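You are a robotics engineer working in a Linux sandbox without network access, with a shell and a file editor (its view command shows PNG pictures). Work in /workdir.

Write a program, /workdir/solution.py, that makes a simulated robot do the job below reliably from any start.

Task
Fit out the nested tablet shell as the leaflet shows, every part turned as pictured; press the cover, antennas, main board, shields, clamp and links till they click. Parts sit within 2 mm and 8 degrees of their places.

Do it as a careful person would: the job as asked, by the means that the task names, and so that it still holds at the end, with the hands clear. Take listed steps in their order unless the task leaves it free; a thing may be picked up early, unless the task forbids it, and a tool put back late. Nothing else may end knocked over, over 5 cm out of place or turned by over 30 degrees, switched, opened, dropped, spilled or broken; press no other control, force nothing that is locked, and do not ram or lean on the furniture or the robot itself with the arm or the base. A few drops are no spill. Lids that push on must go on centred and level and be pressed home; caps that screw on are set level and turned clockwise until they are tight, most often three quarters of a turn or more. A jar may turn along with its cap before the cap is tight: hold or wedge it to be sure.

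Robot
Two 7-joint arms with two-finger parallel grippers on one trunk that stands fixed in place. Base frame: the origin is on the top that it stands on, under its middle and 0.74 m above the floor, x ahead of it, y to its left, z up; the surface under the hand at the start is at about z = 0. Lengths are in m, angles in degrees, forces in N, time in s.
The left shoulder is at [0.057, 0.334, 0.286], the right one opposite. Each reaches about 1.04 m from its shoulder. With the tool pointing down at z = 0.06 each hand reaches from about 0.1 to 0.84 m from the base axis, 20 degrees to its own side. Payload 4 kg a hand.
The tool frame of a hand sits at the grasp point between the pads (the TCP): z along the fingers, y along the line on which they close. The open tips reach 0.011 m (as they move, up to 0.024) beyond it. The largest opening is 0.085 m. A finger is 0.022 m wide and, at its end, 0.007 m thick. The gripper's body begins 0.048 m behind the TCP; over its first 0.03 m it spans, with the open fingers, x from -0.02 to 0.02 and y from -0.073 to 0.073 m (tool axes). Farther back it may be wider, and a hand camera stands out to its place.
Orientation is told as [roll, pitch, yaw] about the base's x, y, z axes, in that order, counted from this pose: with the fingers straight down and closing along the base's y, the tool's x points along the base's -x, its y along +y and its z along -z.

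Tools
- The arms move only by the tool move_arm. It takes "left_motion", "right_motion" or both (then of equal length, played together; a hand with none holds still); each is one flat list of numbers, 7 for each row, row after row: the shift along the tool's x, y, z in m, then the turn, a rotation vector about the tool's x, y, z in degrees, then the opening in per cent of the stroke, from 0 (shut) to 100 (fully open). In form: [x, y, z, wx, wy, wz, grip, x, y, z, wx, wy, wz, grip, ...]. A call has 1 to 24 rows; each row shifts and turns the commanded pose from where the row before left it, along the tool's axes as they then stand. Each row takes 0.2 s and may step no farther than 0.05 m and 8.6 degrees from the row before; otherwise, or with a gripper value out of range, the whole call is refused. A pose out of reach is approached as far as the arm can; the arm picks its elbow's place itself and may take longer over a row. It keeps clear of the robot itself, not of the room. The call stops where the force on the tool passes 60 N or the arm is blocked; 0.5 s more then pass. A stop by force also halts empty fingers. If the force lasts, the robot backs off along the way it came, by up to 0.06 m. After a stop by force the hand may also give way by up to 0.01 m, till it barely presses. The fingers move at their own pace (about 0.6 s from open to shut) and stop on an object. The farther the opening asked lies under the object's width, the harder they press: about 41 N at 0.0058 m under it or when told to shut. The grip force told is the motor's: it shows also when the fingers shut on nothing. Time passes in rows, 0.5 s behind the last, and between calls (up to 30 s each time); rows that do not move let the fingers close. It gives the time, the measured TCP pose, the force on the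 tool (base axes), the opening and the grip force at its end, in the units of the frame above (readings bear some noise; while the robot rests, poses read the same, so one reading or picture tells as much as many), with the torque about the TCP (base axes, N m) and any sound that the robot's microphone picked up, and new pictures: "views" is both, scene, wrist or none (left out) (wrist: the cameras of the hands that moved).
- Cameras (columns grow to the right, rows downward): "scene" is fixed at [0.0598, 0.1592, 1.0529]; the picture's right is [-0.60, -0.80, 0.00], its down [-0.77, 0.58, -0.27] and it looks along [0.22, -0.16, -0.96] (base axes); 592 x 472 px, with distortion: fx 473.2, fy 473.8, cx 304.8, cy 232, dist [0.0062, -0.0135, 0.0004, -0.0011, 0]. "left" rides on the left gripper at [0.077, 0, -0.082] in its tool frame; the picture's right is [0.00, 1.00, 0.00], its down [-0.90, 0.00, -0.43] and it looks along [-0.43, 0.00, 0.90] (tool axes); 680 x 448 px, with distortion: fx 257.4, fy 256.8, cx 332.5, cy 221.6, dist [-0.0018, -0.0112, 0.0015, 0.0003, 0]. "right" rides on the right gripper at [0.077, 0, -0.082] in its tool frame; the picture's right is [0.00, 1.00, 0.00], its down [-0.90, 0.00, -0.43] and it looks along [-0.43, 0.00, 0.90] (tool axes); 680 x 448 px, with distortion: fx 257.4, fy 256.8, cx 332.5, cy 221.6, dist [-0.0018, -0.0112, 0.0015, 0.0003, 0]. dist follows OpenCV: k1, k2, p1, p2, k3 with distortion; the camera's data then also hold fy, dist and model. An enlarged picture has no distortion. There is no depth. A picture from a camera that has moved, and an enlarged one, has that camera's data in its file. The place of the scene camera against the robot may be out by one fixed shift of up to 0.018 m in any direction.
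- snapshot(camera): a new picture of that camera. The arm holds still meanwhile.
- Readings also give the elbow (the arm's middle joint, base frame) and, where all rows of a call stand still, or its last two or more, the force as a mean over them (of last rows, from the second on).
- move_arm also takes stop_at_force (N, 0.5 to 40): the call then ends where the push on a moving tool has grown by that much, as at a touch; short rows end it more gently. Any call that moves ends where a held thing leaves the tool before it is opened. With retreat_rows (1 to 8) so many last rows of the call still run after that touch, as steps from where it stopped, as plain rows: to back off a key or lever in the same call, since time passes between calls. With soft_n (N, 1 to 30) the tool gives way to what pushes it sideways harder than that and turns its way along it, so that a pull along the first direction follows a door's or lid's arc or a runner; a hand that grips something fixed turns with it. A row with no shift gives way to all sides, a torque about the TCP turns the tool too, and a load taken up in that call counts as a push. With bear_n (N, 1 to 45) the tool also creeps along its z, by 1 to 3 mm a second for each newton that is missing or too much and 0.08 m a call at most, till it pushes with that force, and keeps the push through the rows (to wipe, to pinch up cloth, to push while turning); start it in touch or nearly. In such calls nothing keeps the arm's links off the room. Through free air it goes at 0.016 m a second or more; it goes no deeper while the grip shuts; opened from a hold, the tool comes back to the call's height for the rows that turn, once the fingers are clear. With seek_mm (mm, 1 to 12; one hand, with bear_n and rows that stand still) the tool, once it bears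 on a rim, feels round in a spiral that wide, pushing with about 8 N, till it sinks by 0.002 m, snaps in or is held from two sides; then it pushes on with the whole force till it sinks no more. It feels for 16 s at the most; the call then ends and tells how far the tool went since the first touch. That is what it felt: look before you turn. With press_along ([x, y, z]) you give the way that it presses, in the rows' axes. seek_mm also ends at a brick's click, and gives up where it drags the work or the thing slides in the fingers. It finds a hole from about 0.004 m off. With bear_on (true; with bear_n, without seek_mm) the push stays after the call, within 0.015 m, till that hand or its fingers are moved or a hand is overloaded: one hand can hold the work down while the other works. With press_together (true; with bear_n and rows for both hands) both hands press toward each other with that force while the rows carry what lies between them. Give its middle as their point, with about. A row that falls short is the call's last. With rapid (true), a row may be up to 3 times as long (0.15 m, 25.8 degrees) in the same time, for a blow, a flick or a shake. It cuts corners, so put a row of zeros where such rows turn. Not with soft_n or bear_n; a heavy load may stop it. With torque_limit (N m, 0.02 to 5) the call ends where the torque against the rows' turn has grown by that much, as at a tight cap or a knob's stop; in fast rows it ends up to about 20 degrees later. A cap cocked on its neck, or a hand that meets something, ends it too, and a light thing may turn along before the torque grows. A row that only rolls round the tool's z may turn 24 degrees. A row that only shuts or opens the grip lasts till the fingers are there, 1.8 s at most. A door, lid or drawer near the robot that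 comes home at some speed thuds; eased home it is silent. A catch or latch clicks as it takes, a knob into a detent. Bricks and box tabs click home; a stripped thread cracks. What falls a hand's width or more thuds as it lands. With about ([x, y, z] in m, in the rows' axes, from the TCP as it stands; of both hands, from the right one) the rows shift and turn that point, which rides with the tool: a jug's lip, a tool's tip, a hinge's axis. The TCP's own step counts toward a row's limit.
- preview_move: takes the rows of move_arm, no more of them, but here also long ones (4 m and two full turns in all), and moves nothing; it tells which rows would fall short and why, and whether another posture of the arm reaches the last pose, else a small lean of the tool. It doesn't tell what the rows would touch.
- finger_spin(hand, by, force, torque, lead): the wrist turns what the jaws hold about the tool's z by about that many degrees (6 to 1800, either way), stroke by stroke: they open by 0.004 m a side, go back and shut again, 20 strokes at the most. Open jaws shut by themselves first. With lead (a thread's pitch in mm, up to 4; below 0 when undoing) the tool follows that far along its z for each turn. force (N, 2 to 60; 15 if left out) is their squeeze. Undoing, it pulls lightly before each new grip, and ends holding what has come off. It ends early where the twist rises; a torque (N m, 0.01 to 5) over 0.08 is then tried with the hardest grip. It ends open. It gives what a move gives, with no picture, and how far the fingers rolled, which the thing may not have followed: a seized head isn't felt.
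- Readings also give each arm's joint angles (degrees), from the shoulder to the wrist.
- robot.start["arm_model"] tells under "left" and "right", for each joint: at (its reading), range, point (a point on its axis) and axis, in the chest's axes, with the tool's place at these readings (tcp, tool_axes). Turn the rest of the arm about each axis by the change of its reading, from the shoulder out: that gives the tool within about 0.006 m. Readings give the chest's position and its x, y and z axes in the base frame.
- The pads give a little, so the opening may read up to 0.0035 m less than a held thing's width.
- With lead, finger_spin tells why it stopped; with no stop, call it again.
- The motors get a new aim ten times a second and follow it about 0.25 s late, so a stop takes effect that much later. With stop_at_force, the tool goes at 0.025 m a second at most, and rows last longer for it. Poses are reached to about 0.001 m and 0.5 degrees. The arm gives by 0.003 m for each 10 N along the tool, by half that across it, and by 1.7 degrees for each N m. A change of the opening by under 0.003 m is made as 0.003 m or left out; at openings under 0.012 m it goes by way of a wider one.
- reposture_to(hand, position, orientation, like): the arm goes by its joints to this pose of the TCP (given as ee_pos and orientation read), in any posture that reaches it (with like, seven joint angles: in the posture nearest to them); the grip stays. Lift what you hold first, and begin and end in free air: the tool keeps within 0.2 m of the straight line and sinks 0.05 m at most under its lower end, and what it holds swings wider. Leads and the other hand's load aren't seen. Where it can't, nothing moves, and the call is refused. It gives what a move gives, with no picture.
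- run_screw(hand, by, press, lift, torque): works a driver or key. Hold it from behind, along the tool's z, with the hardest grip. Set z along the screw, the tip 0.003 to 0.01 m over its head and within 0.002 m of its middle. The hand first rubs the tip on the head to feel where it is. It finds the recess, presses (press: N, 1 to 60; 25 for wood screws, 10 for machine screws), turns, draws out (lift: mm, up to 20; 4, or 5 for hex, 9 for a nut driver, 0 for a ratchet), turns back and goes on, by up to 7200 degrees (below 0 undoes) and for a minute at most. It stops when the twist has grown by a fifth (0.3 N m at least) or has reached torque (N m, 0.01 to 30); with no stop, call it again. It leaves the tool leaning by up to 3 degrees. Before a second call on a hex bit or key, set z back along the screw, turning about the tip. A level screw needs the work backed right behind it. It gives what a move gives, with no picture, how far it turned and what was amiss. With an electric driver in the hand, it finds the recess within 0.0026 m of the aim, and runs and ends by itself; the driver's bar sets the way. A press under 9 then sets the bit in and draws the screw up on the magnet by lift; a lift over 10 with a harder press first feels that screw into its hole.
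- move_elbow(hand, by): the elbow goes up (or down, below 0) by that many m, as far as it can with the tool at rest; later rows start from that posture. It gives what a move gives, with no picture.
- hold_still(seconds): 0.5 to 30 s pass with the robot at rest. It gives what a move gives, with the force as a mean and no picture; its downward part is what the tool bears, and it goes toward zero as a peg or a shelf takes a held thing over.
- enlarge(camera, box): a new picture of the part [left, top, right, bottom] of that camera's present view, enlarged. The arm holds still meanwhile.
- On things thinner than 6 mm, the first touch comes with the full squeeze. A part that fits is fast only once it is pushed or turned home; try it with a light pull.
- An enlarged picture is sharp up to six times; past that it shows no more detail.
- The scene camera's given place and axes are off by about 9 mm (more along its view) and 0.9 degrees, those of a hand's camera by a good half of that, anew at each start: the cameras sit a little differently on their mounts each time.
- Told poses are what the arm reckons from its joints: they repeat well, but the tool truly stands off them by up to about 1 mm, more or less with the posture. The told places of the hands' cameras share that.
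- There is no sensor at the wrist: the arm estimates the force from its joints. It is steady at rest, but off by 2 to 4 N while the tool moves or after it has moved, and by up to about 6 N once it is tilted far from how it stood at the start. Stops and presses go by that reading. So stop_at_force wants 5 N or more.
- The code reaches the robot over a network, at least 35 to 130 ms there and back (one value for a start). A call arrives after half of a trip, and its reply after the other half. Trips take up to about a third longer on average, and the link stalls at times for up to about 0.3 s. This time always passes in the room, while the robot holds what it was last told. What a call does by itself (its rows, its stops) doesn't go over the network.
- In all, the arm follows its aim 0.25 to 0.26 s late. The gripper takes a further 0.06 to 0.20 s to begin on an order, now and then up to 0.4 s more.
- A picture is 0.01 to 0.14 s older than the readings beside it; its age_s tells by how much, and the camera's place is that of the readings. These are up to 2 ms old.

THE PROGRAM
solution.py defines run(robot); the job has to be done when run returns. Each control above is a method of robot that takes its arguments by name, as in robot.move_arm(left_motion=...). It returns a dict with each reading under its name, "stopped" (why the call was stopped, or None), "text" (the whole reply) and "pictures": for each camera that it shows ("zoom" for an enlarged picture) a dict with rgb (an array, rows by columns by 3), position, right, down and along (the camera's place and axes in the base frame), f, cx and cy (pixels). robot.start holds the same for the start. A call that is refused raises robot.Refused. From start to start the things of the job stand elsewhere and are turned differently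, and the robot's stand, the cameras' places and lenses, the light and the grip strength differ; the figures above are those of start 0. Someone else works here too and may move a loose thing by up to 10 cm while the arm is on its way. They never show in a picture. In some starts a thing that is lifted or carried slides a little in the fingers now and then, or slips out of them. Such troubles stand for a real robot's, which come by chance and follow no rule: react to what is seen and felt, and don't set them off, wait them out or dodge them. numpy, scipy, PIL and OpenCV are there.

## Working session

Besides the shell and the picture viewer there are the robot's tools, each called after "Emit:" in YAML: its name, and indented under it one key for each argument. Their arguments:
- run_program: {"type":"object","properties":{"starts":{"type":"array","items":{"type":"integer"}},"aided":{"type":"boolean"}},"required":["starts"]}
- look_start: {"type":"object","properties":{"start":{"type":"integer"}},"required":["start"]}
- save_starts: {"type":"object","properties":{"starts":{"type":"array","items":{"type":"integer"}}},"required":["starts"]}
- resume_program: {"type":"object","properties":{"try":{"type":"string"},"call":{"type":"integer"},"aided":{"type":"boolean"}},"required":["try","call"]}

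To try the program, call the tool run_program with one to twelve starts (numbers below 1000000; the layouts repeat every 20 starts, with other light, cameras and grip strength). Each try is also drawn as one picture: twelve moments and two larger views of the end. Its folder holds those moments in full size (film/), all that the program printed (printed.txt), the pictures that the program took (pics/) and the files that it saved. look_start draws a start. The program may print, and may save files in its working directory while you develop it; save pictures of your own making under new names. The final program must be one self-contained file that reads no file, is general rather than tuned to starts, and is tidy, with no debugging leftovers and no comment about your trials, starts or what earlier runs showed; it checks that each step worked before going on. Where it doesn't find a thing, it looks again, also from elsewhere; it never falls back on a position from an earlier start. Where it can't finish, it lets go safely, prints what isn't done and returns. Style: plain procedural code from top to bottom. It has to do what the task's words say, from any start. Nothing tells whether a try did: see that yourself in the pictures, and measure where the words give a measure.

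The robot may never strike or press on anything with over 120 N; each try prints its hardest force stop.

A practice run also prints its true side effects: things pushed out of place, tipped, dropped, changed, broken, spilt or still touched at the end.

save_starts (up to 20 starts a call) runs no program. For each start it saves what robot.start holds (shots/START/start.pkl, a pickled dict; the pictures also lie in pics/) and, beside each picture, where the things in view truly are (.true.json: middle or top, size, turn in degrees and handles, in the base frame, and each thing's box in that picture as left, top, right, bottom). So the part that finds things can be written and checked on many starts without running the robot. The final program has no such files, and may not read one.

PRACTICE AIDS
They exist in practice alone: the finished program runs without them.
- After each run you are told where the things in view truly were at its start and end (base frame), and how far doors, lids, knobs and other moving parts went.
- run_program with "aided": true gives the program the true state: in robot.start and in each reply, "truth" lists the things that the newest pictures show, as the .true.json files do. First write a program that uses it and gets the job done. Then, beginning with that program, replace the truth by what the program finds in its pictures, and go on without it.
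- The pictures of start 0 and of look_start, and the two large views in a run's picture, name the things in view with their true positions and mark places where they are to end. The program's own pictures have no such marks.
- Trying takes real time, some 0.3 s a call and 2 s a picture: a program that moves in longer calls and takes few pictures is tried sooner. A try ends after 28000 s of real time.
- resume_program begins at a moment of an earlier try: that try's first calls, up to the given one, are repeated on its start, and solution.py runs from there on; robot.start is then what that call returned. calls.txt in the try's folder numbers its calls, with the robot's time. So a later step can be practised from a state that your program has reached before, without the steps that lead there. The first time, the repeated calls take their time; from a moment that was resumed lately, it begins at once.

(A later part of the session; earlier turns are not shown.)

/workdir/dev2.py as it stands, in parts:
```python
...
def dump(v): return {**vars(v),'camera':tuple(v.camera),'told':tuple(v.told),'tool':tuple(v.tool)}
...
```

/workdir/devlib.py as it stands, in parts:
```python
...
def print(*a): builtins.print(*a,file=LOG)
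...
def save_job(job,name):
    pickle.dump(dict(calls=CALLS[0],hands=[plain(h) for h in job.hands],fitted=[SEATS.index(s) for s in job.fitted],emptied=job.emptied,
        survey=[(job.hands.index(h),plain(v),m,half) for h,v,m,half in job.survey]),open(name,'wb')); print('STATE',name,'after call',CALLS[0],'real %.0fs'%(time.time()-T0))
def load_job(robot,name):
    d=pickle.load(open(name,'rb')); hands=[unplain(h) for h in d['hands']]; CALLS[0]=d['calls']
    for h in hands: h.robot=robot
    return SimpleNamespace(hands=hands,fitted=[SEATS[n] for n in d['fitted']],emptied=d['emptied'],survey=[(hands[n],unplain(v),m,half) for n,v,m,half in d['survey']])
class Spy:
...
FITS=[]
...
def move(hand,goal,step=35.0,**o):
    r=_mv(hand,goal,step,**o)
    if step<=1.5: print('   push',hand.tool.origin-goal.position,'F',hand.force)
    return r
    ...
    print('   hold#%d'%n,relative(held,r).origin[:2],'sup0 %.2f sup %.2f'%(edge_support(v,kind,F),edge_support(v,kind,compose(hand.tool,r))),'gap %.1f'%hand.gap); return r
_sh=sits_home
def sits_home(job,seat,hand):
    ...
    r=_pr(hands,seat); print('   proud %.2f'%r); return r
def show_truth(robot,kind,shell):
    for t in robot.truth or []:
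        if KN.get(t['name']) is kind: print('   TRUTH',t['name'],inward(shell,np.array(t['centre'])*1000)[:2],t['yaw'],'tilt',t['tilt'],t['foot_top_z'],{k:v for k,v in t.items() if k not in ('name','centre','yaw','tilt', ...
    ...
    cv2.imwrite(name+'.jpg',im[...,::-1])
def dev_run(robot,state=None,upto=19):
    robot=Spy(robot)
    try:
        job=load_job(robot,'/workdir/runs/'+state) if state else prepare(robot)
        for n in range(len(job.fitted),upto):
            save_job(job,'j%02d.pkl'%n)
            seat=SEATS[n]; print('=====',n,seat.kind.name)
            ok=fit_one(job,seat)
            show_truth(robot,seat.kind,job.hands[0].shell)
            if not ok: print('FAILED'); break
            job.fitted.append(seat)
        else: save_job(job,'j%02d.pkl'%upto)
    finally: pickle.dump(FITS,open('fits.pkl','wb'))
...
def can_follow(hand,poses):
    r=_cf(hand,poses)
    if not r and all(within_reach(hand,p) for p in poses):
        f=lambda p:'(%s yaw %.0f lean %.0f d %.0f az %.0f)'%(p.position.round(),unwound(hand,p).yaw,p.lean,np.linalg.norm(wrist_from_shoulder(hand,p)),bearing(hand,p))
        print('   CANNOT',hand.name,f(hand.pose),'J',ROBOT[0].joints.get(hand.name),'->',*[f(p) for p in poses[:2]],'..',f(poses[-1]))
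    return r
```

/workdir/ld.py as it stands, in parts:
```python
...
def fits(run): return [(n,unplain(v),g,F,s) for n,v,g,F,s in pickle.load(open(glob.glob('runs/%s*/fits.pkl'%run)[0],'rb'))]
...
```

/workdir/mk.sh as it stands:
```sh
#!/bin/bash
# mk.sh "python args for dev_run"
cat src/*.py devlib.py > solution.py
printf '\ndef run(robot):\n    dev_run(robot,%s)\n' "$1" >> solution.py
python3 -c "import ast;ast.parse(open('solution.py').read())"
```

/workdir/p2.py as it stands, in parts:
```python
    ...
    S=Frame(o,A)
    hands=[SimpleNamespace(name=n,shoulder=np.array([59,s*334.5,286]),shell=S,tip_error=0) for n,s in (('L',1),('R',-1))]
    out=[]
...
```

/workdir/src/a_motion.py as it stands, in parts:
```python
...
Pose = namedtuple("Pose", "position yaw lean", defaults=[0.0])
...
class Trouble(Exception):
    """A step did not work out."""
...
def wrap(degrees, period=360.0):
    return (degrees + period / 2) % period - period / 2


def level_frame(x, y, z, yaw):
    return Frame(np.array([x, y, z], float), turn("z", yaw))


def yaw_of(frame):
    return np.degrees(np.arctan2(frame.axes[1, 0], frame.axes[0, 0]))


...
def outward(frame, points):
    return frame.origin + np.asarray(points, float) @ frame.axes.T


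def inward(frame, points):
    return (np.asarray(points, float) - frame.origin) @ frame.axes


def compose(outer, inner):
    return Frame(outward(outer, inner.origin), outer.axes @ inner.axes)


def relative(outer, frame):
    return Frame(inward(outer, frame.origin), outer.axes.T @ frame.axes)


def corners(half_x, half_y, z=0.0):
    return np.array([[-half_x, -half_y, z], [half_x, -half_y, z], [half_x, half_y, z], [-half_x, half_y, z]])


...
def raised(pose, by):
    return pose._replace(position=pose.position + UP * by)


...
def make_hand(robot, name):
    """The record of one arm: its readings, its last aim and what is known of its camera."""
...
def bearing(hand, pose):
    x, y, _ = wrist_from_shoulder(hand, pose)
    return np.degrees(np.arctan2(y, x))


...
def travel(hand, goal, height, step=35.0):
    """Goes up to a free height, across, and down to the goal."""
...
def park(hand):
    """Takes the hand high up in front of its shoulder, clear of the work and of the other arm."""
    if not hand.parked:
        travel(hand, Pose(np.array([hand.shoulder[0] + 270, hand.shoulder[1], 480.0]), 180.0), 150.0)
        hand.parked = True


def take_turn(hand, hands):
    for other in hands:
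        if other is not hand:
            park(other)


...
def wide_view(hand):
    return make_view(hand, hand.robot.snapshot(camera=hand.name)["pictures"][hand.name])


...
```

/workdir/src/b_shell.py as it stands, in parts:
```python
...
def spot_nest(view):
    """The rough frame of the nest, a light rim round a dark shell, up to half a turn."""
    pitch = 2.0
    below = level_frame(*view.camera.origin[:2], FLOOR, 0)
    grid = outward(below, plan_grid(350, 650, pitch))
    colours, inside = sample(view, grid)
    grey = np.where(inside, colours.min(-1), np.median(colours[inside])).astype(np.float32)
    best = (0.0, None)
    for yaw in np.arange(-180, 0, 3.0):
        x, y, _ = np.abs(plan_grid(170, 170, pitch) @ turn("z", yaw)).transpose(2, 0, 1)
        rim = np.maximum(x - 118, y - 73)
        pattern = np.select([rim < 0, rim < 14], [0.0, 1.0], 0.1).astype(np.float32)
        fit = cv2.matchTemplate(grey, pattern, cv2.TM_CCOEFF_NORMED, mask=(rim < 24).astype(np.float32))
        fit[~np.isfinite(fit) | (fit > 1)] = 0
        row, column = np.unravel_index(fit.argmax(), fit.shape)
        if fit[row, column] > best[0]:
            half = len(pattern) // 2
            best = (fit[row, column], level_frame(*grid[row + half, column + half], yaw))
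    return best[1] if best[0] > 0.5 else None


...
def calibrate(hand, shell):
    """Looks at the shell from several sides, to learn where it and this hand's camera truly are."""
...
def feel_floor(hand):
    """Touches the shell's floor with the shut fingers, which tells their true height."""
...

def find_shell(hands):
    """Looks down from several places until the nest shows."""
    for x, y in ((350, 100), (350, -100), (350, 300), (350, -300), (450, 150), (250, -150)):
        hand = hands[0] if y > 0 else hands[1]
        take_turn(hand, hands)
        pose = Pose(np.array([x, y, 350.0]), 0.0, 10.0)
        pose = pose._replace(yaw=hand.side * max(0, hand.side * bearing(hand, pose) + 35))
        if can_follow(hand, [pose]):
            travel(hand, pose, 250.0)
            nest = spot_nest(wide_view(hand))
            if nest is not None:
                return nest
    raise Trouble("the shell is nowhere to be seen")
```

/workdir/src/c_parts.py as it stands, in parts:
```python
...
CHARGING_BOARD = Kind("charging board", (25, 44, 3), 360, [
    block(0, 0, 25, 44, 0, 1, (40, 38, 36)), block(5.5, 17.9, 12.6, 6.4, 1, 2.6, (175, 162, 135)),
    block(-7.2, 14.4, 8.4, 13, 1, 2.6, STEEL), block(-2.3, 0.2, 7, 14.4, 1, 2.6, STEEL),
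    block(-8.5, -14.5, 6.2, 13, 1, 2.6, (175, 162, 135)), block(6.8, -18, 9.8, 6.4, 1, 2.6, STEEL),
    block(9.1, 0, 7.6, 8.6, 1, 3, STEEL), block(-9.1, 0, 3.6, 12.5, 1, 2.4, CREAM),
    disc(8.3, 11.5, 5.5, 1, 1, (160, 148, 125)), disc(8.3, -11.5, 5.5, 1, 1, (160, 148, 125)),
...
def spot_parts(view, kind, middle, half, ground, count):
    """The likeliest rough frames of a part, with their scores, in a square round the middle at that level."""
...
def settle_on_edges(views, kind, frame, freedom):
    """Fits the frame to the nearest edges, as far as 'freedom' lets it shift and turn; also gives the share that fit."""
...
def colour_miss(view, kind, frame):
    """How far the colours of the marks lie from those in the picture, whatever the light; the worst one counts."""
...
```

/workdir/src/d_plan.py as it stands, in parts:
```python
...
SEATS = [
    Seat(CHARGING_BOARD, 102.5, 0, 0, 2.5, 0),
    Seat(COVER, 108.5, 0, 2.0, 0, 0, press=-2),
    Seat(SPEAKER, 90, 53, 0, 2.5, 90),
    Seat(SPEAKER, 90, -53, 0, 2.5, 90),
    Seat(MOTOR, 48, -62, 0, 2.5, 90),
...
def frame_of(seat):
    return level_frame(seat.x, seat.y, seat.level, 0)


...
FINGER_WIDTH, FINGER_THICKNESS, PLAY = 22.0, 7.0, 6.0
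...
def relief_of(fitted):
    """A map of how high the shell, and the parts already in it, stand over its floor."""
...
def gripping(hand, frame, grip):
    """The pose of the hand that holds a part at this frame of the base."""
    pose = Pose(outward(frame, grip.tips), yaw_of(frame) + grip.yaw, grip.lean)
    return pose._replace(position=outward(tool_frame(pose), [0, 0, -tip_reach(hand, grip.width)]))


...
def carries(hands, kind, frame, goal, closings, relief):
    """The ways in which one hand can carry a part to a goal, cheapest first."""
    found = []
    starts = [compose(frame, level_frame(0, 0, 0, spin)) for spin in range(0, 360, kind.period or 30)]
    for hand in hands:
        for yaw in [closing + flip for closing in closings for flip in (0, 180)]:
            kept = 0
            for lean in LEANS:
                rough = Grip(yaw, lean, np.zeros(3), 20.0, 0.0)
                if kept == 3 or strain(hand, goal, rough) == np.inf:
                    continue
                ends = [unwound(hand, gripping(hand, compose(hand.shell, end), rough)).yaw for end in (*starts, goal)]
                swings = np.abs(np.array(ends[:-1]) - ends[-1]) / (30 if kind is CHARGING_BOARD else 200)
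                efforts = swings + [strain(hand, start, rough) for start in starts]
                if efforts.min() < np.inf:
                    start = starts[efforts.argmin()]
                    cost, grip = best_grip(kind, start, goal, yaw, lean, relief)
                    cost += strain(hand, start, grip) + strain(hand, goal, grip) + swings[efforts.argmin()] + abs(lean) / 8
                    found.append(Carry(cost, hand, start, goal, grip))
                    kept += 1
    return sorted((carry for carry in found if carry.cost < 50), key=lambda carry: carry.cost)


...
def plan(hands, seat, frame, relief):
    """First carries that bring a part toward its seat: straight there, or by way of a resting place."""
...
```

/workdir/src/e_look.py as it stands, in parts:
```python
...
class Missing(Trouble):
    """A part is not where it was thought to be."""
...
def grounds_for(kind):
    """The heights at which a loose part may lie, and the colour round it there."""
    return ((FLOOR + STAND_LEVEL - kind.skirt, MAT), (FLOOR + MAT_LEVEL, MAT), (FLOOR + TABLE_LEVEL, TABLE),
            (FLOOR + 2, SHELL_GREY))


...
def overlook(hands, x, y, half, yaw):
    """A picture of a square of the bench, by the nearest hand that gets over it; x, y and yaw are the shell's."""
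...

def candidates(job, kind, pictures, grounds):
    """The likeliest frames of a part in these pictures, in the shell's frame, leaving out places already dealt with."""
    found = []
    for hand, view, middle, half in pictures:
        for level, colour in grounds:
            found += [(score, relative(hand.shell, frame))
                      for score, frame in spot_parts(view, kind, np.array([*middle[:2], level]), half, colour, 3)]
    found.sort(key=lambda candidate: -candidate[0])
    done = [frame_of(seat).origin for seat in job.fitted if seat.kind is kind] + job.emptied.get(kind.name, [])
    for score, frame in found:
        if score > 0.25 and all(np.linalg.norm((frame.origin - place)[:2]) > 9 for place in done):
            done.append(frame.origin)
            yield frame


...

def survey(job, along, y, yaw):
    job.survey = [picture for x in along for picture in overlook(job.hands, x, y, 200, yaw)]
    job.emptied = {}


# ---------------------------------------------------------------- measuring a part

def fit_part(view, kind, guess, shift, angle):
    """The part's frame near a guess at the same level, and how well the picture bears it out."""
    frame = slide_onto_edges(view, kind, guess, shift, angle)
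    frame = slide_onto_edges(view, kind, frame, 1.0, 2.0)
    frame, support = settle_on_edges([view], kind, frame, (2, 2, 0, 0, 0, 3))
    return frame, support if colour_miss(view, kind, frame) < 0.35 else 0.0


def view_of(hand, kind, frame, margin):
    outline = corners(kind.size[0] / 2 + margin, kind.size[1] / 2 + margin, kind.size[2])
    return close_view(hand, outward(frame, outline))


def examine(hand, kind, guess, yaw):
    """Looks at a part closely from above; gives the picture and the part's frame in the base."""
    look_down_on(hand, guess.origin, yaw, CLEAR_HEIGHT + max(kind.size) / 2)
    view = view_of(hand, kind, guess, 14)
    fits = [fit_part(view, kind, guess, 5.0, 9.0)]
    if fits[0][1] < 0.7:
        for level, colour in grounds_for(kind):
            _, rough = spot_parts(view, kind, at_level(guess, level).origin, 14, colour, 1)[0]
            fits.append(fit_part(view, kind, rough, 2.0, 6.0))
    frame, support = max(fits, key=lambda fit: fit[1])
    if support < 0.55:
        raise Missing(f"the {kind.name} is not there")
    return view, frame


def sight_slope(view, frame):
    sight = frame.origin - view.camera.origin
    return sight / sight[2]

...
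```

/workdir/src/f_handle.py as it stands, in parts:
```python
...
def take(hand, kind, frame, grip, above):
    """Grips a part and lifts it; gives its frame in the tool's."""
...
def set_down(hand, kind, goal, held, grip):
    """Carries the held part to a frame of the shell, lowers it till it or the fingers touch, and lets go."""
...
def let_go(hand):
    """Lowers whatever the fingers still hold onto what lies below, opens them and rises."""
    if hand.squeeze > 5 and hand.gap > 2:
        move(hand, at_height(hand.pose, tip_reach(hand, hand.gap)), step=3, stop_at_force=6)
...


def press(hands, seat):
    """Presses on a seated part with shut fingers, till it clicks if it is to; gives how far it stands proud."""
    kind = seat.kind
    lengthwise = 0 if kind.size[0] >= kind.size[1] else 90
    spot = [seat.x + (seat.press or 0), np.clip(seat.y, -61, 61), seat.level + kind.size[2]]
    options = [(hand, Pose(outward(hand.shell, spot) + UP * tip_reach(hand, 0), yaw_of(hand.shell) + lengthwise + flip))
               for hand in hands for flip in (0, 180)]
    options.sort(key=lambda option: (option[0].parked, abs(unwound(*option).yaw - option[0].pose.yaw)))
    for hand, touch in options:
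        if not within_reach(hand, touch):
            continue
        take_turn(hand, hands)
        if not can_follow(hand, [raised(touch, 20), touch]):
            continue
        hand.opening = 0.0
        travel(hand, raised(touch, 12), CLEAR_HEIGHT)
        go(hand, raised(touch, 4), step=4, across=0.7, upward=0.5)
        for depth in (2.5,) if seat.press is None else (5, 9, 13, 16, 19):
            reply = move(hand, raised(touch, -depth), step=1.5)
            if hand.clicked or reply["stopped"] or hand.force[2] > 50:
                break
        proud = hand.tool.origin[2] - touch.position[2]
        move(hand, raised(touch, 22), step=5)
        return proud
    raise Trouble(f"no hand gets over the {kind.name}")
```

View /workdir/v/m.png

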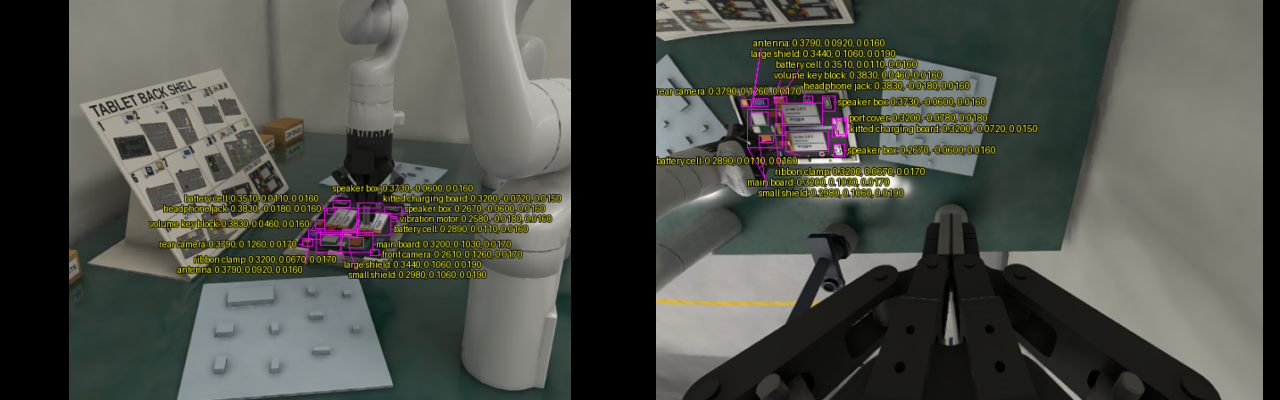

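View /workdir/v/m2.png

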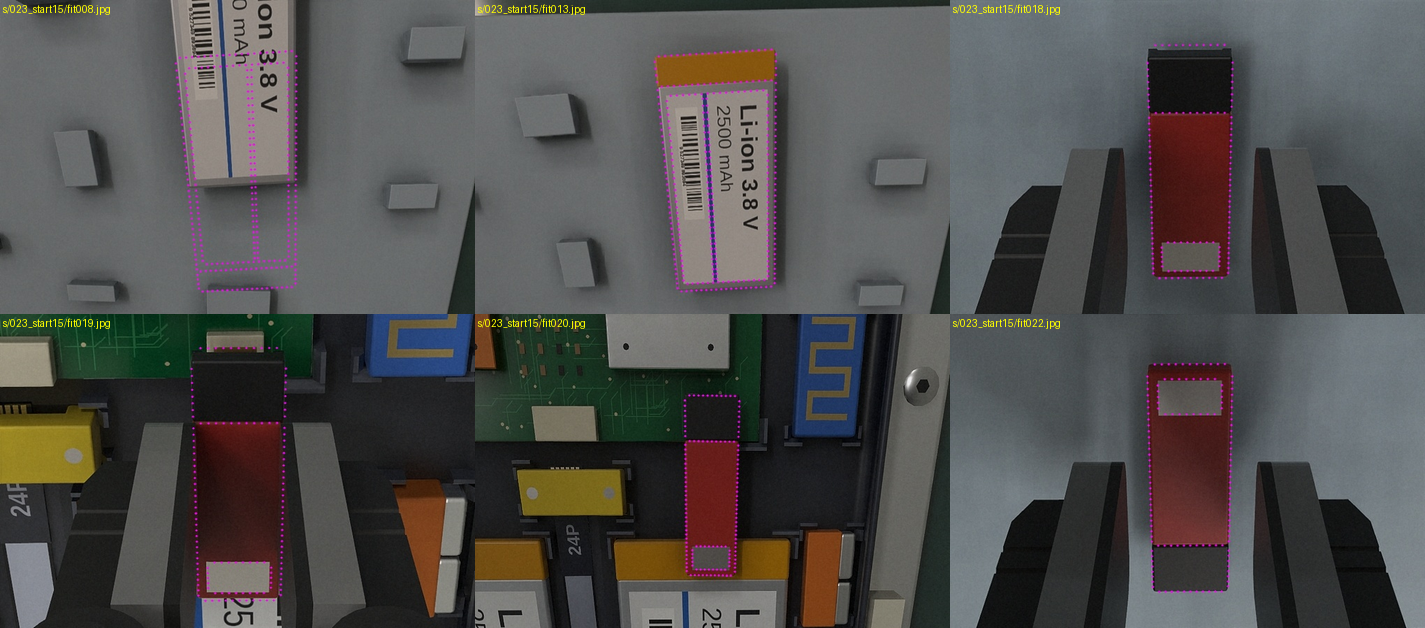

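```bash
cd /workdir && python3 - <<'EOF'
s=open('src/e_look.py').read()
a=s.index("def candidates"); b=s.index("# ---------------------------------------------------------------- measuring")
s=s[:a]+'''def survey(job, along, y, yaw):
    job.survey = [picture for x in along for picture in overlook(job.hands, x, y, 200, yaw)]
    job.emptied = []


def candidates(job, kind, pictures, grounds, emptied=()):
    """The likeliest frames of a part in these pictures, in the shell's frame, leaving out its fitted twin."""
    found = []
    for hand, view, middle, half in pictures:
        for level, colour in grounds:
            found += [(score, relative(hand.shell, frame))
                      for score, frame in spot_parts(view, kind, np.array([*middle[:2], level]), half, colour, 3)]
    done = [frame_of(seat).origin for seat in job.fitted if seat.kind is kind] + list(emptied)
    for score, frame in sorted(found, key=lambda candidate: -candidate[0]):
        if score > 0.25 and all(np.linalg.norm((frame.origin - place)[:2]) > max(kind.size) * 0.6 for place in done):
            done.append(frame.origin)
            yield frame


def search(job, kind, near=None):
    """Where a part may be: as the survey showed it, round where it was last, and then anywhere on the bench."""
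    grounds = grounds_for(kind)
    if near is None:
        for frame in islice(candidates(job, kind, job.survey, grounds[:1], job.emptied), 1):
            near = frame.origin
            job.emptied.append(near)
            yield frame
    if near is not None:
        pictures = overlook(job.hands, *near[:2], 110 + max(kind.size) / 2, 90)
        yield from islice(candidates(job, kind, pictures, grounds), 3)
    for y, yaw in ((0, 270), (-100, 0), (100, 180)):
        survey(job, (-310, 0, 310), y, yaw)
        for frame in islice(candidates(job, kind, job.survey, grounds), 4):
            job.emptied.append(frame.origin)
            yield frame


'''+s[b:]
s=s.replace('''    frame, support = settle_on_edges([view], kind, frame, (2, 2, 0, 0, 0, 3))
    return frame, support if colour_miss(view, kind, frame) < 0.35 else 0.0
''','''    return settle_on_edges([view], kind, frame, (2, 2, 0, 0, 0, 3))
''')
s=s.replace('''    if fits[0][1] < 0.7:
''','''    if fits[0][1] < 0.7 or colour_miss(view, kind, fits[0][0]) > 0.35:
''')
s=s.replace('''    frame, support = max(fits, key=lambda fit: fit[1])
    if support < 0.55:''','''    scores = [support - 2 * max(colour_miss(view, kind, frame) - 0.25, 0) for frame, support in fits]
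    if max(scores) < 0.55:''')
s=s.replace('''    return view, frame


def sight_slope''','''    return view, fits[np.argmax(scores)][0]


def sight_slope''')
open('src/e_look.py','w').write(s)

s=open('src/f_handle.py').read()
s=s.replace('''        for depth in (2.5,) if seat.press is None else (5, 9, 13, 16, 19):
            reply = move(hand, raised(touch, -depth), step=1.5)
            if hand.clicked or reply["stopped"] or hand.force[2] > 50:
                break
''','''        for depth in (2.5,) if seat.press is None else (6, 10, 13, 16, 18, 20, 22, 24, 27, 30):
            reply = move(hand, raised(touch, -depth), step=1.5)
            if hand.clicked or reply["stopped"] or np.linalg.norm(hand.force) > 51:
                break
''')
s=s.replace('''    """Presses on a seated part with shut fingers, till it clicks if it is to; gives how far it stands proud."""''',
'''    """Presses on a part with shut fingers, till it clicks if it is to; tells whether it went home."""''')
s=s.replace('''        return proud
''','''        return proud < 1.0 if seat.press is None else any(each.clicked for each in hands)
''')
open('src/f_handle.py','w').write(s)

s=open('src/b_shell.py').read()
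a=s.index("def find_shell")
s=s[:a]+'''def find_shell(hands):
    """Looks down from several places until the nest shows, and fits both arms to the shell in it."""
    for x, y in ((350, 100), (350, -100), (350, 300), (350, -300), (450, 150), (250, -150)):
        hand = hands[0] if y > 0 else hands[1]
        pose = Pose(np.array([x, y, 350.0]), 0.0, 10.0)
        pose = pose._replace(yaw=hand.side * max(0, hand.side * bearing(hand, pose) + 35))
        try:
            take_turn(hand, hands)
            if not can_follow(hand, [pose]):
                continue
            travel(hand, pose, 250.0)
            shell = spot_nest(wide_view(hand))
            for each in sorted(hands, key=lambda each: each.parked):
                take_turn(each, hands)
                calibrate(each, shell)
                feel_floor(each)
                shell = each.shell
            return
        except Trouble as trouble:
            print(f"{trouble}; looking from elsewhere")
            for each in hands:
                each.shell = None
    raise Trouble("the shell is nowhere to be seen")
'''
s=s.replace('''    return best[1] if best[0] > 0.5 else None
''','''    if best[0] < 0.5:
        raise Trouble("the nest does not show")
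    return best[1]
''')
open('src/b_shell.py','w').write(s)

s=open('src/d_plan.py').read()
s=s.replace('''                swings = np.abs(np.array(ends[:-1]) - ends[-1]) / (30 if kind is CHARGING_BOARD else 200)
''','''                swings = np.abs(np.array(ends[:-1]) - ends[-1]) / (30 if kind is CHARGING_BOARD else 200)
                swings += np.abs(np.array(ends[:-1]) - hand.pose.yaw) / 1000 + 0.4 * hand.parked
''')
open('src/d_plan.py','w').write(s)
EOF
sed -i "s/shell=S,tip_error=0)/shell=S,tip_error=0,parked=False,pose=Pose(None,180))/" p2.py
cat > src/g_run.py <<'EOF'

# ---------------------------------------------------------------- the job

TRIES = 20


def misplacement(kind, frame, goal):
    """How far the worst corner of a part lies from where it belongs, seen from above."""
    error = relative(goal, frame)
    angle = wrap(yaw_of(error), kind.period) if kind.period else 0.0
    outline = corners(kind.size[0] / 2, kind.size[1] / 2)
    return np.abs(outward(level_frame(*error.origin[:2], 0, angle), outline) - outline).max()


def choose_carry(job, hands, seat, place):
    """The cheapest carry that the arm can follow; its hand has the bench to itself afterwards."""
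    for carry in plan(hands, seat, place, relief_of(job.fitted))[:10]:
        hand = carry.hand
        take_turn(hand, job.hands)
        start, goal = (gripping(hand, compose(hand.shell, end), carry.grip) for end in (carry.start, carry.goal))
        if can_follow(hand, [raised(start, 30), start, raised(start, 20), raised(goal, 20), goal]):
            return carry
    raise Missing(f"no hand can take the {seat.kind.name} from there")


def look_at(job, seat, place):
    """Examines a part with the hand best placed to take it; gives that hand, its picture and the part's frame."""
    carry = choose_carry(job, job.hands, seat, place)
    hand = carry.hand
    hand.opening = carry.grip.width + PLAY
    yaw = yaw_of(compose(hand.shell, carry.start)) + carry.grip.yaw
    return hand, *examine(hand, seat.kind, compose(hand.shell, place), yaw)


def in_seat(hand, seat, frame):
    """Whether a part that the hand looks at lies in its seat."""
    if misplacement(seat.kind, relative(hand.shell, frame), frame_of(seat)) > 4:
        return False
    return misplacement(seat.kind, relative(sight_shell(hand), frame), frame_of(seat)) < 1.6


def fit_one(job, seat):
    """Finds a part, carries it into its seat and presses it home, trying anew after each mishap."""
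    kind, place, pressed = seat.kind, None, False
    places = search(job, kind)
    for hand in job.hands:
        hand.clicked = False
    for _ in range(TRIES):
        try:
            place = place or next(places, None)
            if place is None:
                break
            hand, above, frame = look_at(job, seat, place)
            place = relative(hand.shell, frame)
            places = search(job, kind, place.origin)
            if not pressed and in_seat(hand, seat, frame):
                if press(job.hands, seat):
                    return
                pressed = True
                continue
            carry = choose_carry(job, [hand], seat, place)
            held = take(hand, kind, compose(hand.shell, carry.start), carry.grip, above)
            set_down(hand, kind, carry.goal, held, carry.grip)
            place, pressed = carry.goal, False
            places = search(job, kind, place.origin)
        except Missing as trouble:
            print(f"{trouble}; looking elsewhere")
            place = None
        except Trouble as trouble:
            print(f"{trouble}; trying again")
            hand = min(job.hands, key=lambda each: each.parked)
            place, places = None, search(job, kind, inward(hand.shell, hand.tool.origin))
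            let_go(hand)
    raise Trouble(f"the {kind.name} could not be fitted")


def run(robot):
    hands = [make_hand(robot, name) for name in ("left", "right")]
    job = SimpleNamespace(hands=hands, fitted=[], survey=[], emptied=[])
    try:
        find_shell(hands)
        survey(job, (-310, 310), 0, 90)
        for seat in SEATS:
            fit_one(job, seat)
            job.fitted.append(seat)
        print("All parts are fitted.")
    except (Trouble, robot.Refused) as trouble:
        print(f"Stopped: {trouble}. Not done:", ", ".join(seat.kind.name for seat in SEATS if seat not in job.fitted))
    for hand in sorted(hands, key=lambda each: each.parked):
        try:
            let_go(hand)
            park(hand)
        except (Trouble, robot.Refused) as trouble:
            print(f"The {hand.name} hand stays where it is: {trouble}")
EOF
python3 - <<'EOF'
s=open('/workdir/devlib.py').read()
a=s.index("_sh=sits_home"); b=s.index("def show_truth")
s=s[:a]+'''_is=in_seat
def in_seat(hand,seat,frame):
    global sight_shell
    keep=[]; ss=sight_shell
    def sight_shell(h): keep.append(ss(h)); return keep[-1]
    try: r=_is(hand,seat,frame)
    finally: sight_shell=ss
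    if keep: e=relative(frame_of(seat),relative(keep[0],frame)); print('  INSEAT' if r else '  OFFSEAT',e.origin[:2],'%.1f'%yaw_of(e))
    return r
_pr=press
def press(hands,seat):
    r=_pr(hands,seat); print('  HOME' if r else '  NOT HOME'); return r
'''+s[b:]
a=s.index("def dev_run"); b=s.index("TRIES=2")
s=s[:a]+'''_fo=fit_one; UPTO=[19]
def fit_one(job,seat):
    n=SEATS.index(seat); save_job(job,'j%02d.pkl'%n); JOB[:]=[job]
    if n>=UPTO[0]: raise Trouble('dev stop')
    print('=====',n,seat.kind.name)
    try: _fo(job,seat)
    finally: show_truth(ROBOT[0],seat.kind,job.hands[0].shell)
JOB=[]
_run=run
def dev_run(robot,state=None,upto=19):
    robot=Spy(robot); UPTO[0]=upto
    try:
        if state:
            job=load_job(robot,'/workdir/runs/'+state)
            for seat in SEATS[len(job.fitted):]:
                try: fit_one(job,seat)
                except Trouble as e: print('Stopped',e); break
                job.fitted.append(seat)
        else: _run(robot)
        if JOB and len(JOB[0].fitted)==19:
            for h,v,_,_ in overlook(JOB[0].hands,0,0,125,0): cv2.imwrite('end.jpg',v.image[...,::-1])
        print('END real %.0fs'%(time.time()-T0))
    finally: pickle.dump(FITS,open('fits.pkl','wb'))
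'''+s[b:].replace("TRIES=2","TRIES=8")
open('/workdir/devlib.py','w').write(s)
EOF
cat > lg.sh <<'EOF'
#!/bin/bash
# lg.sh RUNPREFIX : short digest of a log
for d in "$@"; do f=$(ls -d runs/$d*/log.txt); for g in $f; do echo "## $g"
awk '/^=====/{if(h!="")print h o; h=$2" "$3$4":"; o=""; next}
/^  carry/{match($0,/grip [-0-9]+ [-0-9]+/); split(substr($0,RSTART,RLENGTH),a," "); o=o" "substr($3,1,1) (a[3]!=0?a[3]:""); next}
/^  HOME/{o=o" ok"; next} /^  INSEAT/{next}
/^   (fit#|nudged|push|open|hold#|shell|TRUTH)/{next} /^STATE/{next} /heard: snap/{next}
{o=o"\n      "substr($0,1,170)} END{print h o}' $g | awk '/^[0-9]+ [a-z]+:( [lr][-0-9]*)+ ok$/{sub(/ ok$/,""); printf "%s; ",$0; nl=1; next} {if(nl)print ""; nl=0; print} END{if(nl)print ""}'
done; done
EOF
chmod +x lg.sh; ./mk.sh "None,19"; for i in 2 3 4 8 10; do python3 p2.py s $i; done
```

```text
2 spk2:L5(1.7) keys:L15(3.7) main:L10(2.6) lsh:L-5*(7.1)
3 chg:R-25(6.7) cover:R25(4.6) spk1:R-15*(7.0) spk2:R-15(2.7) motor:R-20(4.6) jack:R-10*(6.0) cell2:R-15(2.9) link2:L-5(0.9)
4 frontcam:L-15(4.2) rearcam:R10(4.1) ant1:R5*(6.9) ant2:L-15(4.2) main:L-5(2.2) ssh:L-10(3.3) link2:L5(0.9)
8 chg:R-30(8.3) cover:R-25(4.6) spk1:R-15*(7.4) spk2:R-20(3.4) motor:R-20(4.6) keys:R-5(2.4) cell1:R-10(2.1) cell2:R0*(4.5)
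10 keys:R10(4.0) frontcam:L-10(3.1) rearcam:L-10*(5.8) ant1:L-5(1.9) ant2:L-10(3.4) ssh:L-10(2.6) link2:L-10(1.4)
```

```bash
cd /workdir; tail -3 solution.py; python3 -c "import ast;ast.parse(open('solution.py').read())"
```

```text
def run(robot):
    dev_run(robot,None,19)
```

Emit:
run_program:
  starts: [3,4,8,2]
  aided: true

```text
start 3: the program ran to its end; ended at 204 s after 125 calls; force stops 0; side effects: none; picture: runs/024_start3/film.png
truly, at the start (base frame, m): kitted charging board middle [0.343, -0.611, 0.015], turned 84.0 degrees; vibration motor middle [0.169, -0.465, 0.016], turned -96.0 degrees; volume key block middle [0.2, -0.611, 0.016], turned -10.0 degrees; rear camera middle [0.103, 0.074, 0.016], turned -102.0 degrees; front camera middle [0.129, 0.154, 0.016], turned -116.0 degrees; battery cell middle [0.282, -0.472, 0.015], turned -94.0 degrees; speaker box middle [0.217, -0.44, 0.016], turned -93.0 degrees; battery cell middle [0.268, -0.595, 0.015], turned -98.0 degrees; speaker box middle [0.213, -0.5, 0.016], turned -4.0 degrees; port cover middle [0.204, -0.557, 0.015], turned -99.0 degrees; ribbon clamp middle [0.186, 0.175, 0.016], turned -112.0 degrees; main board middle [0.23, 0.022, 0.015], turned -106.0 degrees; large shield middle [0.282, 0.085, 0.012], turned -18.0 degrees; small shield middle [0.303, 0.15, 0.012], turned -111.0 degrees; antenna middle [0.146, 0.046, 0.016], turned -105.0 degrees; battery link middle [0.223, 0.109, 0.014], turned -104.0 degrees
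truly, at the end (base frame, m): kitted charging board middle [0.27, -0.322, 0.015], turned 90.0 degrees; vibration motor middle [0.169, -0.465, 0.016], turned -96.0 degrees; headphone jack middle [0.161, -0.529, 0.016], turned 176.0 degrees; volume key block middle [0.2, -0.611, 0.016], turned -10.0 degrees; rear camera middle [0.103, 0.074, 0.016], turned -102.0 degrees; front camera middle [0.129, 0.154, 0.016], turned -116.0 degrees; battery cell middle [0.282, -0.472, 0.015], turned -94.0 degrees; speaker box middle [0.217, -0.44, 0.016], turned -93.0 degrees; battery cell middle [0.268, -0.595, 0.015], turned -98.0 degrees; speaker box middle [0.213, -0.5, 0.016], turned -4.0 degrees; port cover middle [0.204, -0.557, 0.015], turned -99.0 degrees; ribbon clamp middle [0.186, 0.175, 0.016], turned -112.0 degrees; main board middle [0.23, 0.022, 0.015], turned -106.0 degrees; large shield middle [0.282, 0.085, 0.012], turned -18.0 degrees; small shield middle [0.303, 0.15, 0.012], turned -111.0 degrees; antenna middle [0.146, 0.046, 0.016], turned -105.0 degrees

start 4: the program ran to its end; ended at 289 s after 169 calls; force stops 0; side effects: none; picture: runs/024_start4/film.png
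truly, at the start (base frame, m): kitted charging board middle [0.421, -0.283, 0.015], turned 89.0 degrees; vibration motor middle [0.235, -0.152, 0.016], turned -91.0 degrees; headphone jack middle [0.233, -0.216, 0.016], turned -179.0 degrees; volume key block middle [0.279, -0.295, 0.016], turned -5.0 degrees; rear camera middle [0.188, 0.399, 0.016], turned -98.0 degrees; front camera middle [0.208, 0.481, 0.016], turned -112.0 degrees; battery cell middle [0.349, -0.15, 0.015], turned -89.0 degrees; speaker box middle [0.281, -0.123, 0.016], turned -88.0 degrees; battery cell middle [0.345, -0.274, 0.015], turned -93.0 degrees; speaker box middle [0.282, -0.183, 0.016], turned 1.0 degrees; port cover middle [0.277, -0.241, 0.015], turned -94.0 degrees; ribbon clamp middle [0.264, 0.506, 0.016], turned -108.0 degrees; main board middle [0.318, 0.356, 0.015], turned -102.0 degrees; large shield middle [0.366, 0.423, 0.012], turned -14.0 degrees; small shield middle [0.382, 0.489, 0.012], turned -107.0 degrees; antenna middle [0.233, 0.373, 0.016], turned -101.0 degrees
truly, at the end (base frame, m): kitted charging board middle [0.412, -0.284, 0.015], turned 84.0 degrees; vibration motor middle [0.235, -0.152, 0.016], turned -91.0 degrees; headphone jack middle [0.233, -0.216, 0.016], turned -179.0 degrees; volume key block middle [0.279, -0.295, 0.016], turned -5.0 degrees; rear camera middle [0.188, 0.399, 0.016], turned -98.0 degrees; front camera middle [0.208, 0.481, 0.016], turned -112.0 degrees; battery cell middle [0.349, -0.15, 0.015], turned -89.0 degrees; speaker box middle [0.281, -0.123, 0.016], turned -88.0 degrees; battery cell middle [0.345, -0.274, 0.015], turned -93.0 degrees; speaker box middle [0.282, -0.183, 0.016], turned 1.0 degrees; port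 cover middle [0.277, -0.241, 0.015], turned -94.0 degrees; ribbon clamp middle [0.264, 0.506, 0.016], turned -108.0 degrees; main board middle [0.318, 0.356, 0.015], turned -102.0 degrees; large shield middle [0.366, 0.423, 0.012], turned -14.0 degrees; small shield middle [0.382, 0.489, 0.012], turned -107.0 degrees; antenna middle [0.233, 0.373, 0.016], turned -101.0 degrees

start 8: the program ran to its end; ended at 230 s after 130 calls; force stops 0; side effects: none; picture: runs/024_start8/film.png
truly, at the start (base frame, m): kitted charging board middle [0.307, -0.58, 0.015], turned 121.0 degrees; vibration motor middle [0.08, -0.568, 0.016], turned -59.0 degrees; headphone jack middle [0.113, -0.623, 0.016], turned -147.0 degrees; volume key block middle [0.193, -0.665, 0.016], turned 27.0 degrees; rear camera middle [0.176, -0.015, 0.016], turned -69.0 degrees; front camera middle [0.155, 0.066, 0.016], turned -83.0 degrees; battery cell middle [0.175, -0.505, 0.015], turned -57.0 degrees; speaker box middle [0.104, -0.518, 0.016], turned -56.0 degrees; battery cell middle [0.238, -0.612, 0.015], turned -61.0 degrees; speaker box middle [0.137, -0.569, 0.016], turned 33.0 degrees; port cover middle [0.163, -0.62, 0.015], turned -62.0 degrees; ribbon clamp middle [0.192, 0.115, 0.016], turned -79.0 degrees; main board middle [0.311, 0.01, 0.015], turned -73.0 degrees; large shield middle [0.321, 0.091, 0.012], turned 15.0 degrees; small shield middle [0.304, 0.157, 0.012], turned -78.0 degrees; antenna middle [0.228, -0.016, 0.016], turned -72.0 degrees
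truly, at the end (base frame, m): kitted charging board middle [0.289, -0.482, 0.006], turned 109.0 degrees; vibration motor middle [0.08, -0.568, 0.016], turned -59.0 degrees; headphone jack middle [0.113, -0.623, 0.016], turned -147.0 degrees; volume key block middle [0.193, -0.665, 0.016], turned 27.0 degrees; rear camera middle [0.176, -0.015, 0.016], turned -69.0 degrees; front camera middle [0.155, 0.066, 0.016], turned -83.0 degrees; battery cell middle [0.175, -0.505, 0.015], turned -57.0 degrees; speaker box middle [0.104, -0.518, 0.016], turned -56.0 degrees; battery cell middle [0.238, -0.612, 0.015], turned -61.0 degrees; speaker box middle [0.137, -0.569, 0.016], turned 33.0 degrees; port cover middle [0.163, -0.62, 0.015], turned -62.0 degrees; ribbon clamp middle [0.192, 0.115, 0.016], turned -79.0 degrees; main board middle [0.311, 0.01, 0.015], turned -73.0 degrees; large shield middle [0.321, 0.091, 0.012], turned 15.0 degrees; small shield middle [0.304, 0.157, 0.012], turned -78.0 degrees; antenna middle [0.228, -0.016, 0.016], turned -72.0 degrees

start 2: the program ran to its end; ended at 1021 s after 704 calls; force stops 0; side effects: none; picture: runs/024_start2/film.png
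truly, at the start (base frame, m): kitted charging board middle [0.388, -0.379, 0.015], turned 95.0 degrees; vibration motor middle [0.19, -0.266, 0.016], turned -85.0 degrees; headphone jack middle [0.195, -0.33, 0.016], turned -173.0 degrees; volume key block middle [0.248, -0.404, 0.016], turned 1.0 degrees; rear camera middle [0.278, 0.333, 0.016], turned -94.0 degrees; front camera middle [0.293, 0.416, 0.016], turned -108.0 degrees; battery cell middle [0.304, -0.253, 0.015], turned -83.0 degrees; speaker box middle [0.234, -0.233, 0.016], turned -82.0 degrees; battery cell middle [0.312, -0.377, 0.015], turned -87.0 degrees; speaker box middle [0.241, -0.292, 0.016], turned 7.0 degrees; port cover middle [0.242, -0.351, 0.015], turned -88.0 degrees; ribbon clamp middle [0.347, 0.445, 0.016], turned -104.0 degrees; main board middle [0.412, 0.299, 0.015], turned -98.0 degrees; large shield middle [0.454, 0.369, 0.012], turned -10.0 degrees; small shield middle [0.467, 0.436, 0.012], turned -103.0 degrees; antenna middle [0.325, 0.311, 0.016], turned -97.0 degrees
truly, at the end (base frame, m): kitted charging board middle [0.32, -0.072, 0.015], turned 90.0 degrees; vibration motor middle [0.258, -0.018, 0.016], turned -69.0 degrees; headphone jack middle [0.383, -0.018, 0.016], turned -90.0 degrees; volume key block middle [0.383, 0.046, 0.016], turned -90.0 degrees; rear camera middle [0.378, 0.126, 0.017], turned -90.0 degrees; front camera middle [0.261, 0.126, 0.017], turned -90.0 degrees; battery cell middle [0.304, -0.253, 0.015], turned -83.0 degrees; speaker box middle [0.267, -0.06, 0.016], turned -90.0 degrees; battery cell middle [0.312, -0.377, 0.015], turned -87.0 degrees; speaker box middle [0.373, -0.06, 0.016], turned 90.0 degrees; port cover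 middle [0.32, -0.078, 0.018], turned -91.0 degrees; ribbon clamp middle [0.347, 0.445, 0.016], turned -104.0 degrees; main board middle [0.32, 0.103, 0.017], turned -90.0 degrees; large shield middle [0.379, 0.122, 0.022], turned -64.0 degrees; small shield middle [0.467, 0.436, 0.012], turned -103.0 degrees; antenna middle [0.379, 0.092, 0.016], turned -90.0 degrees
```

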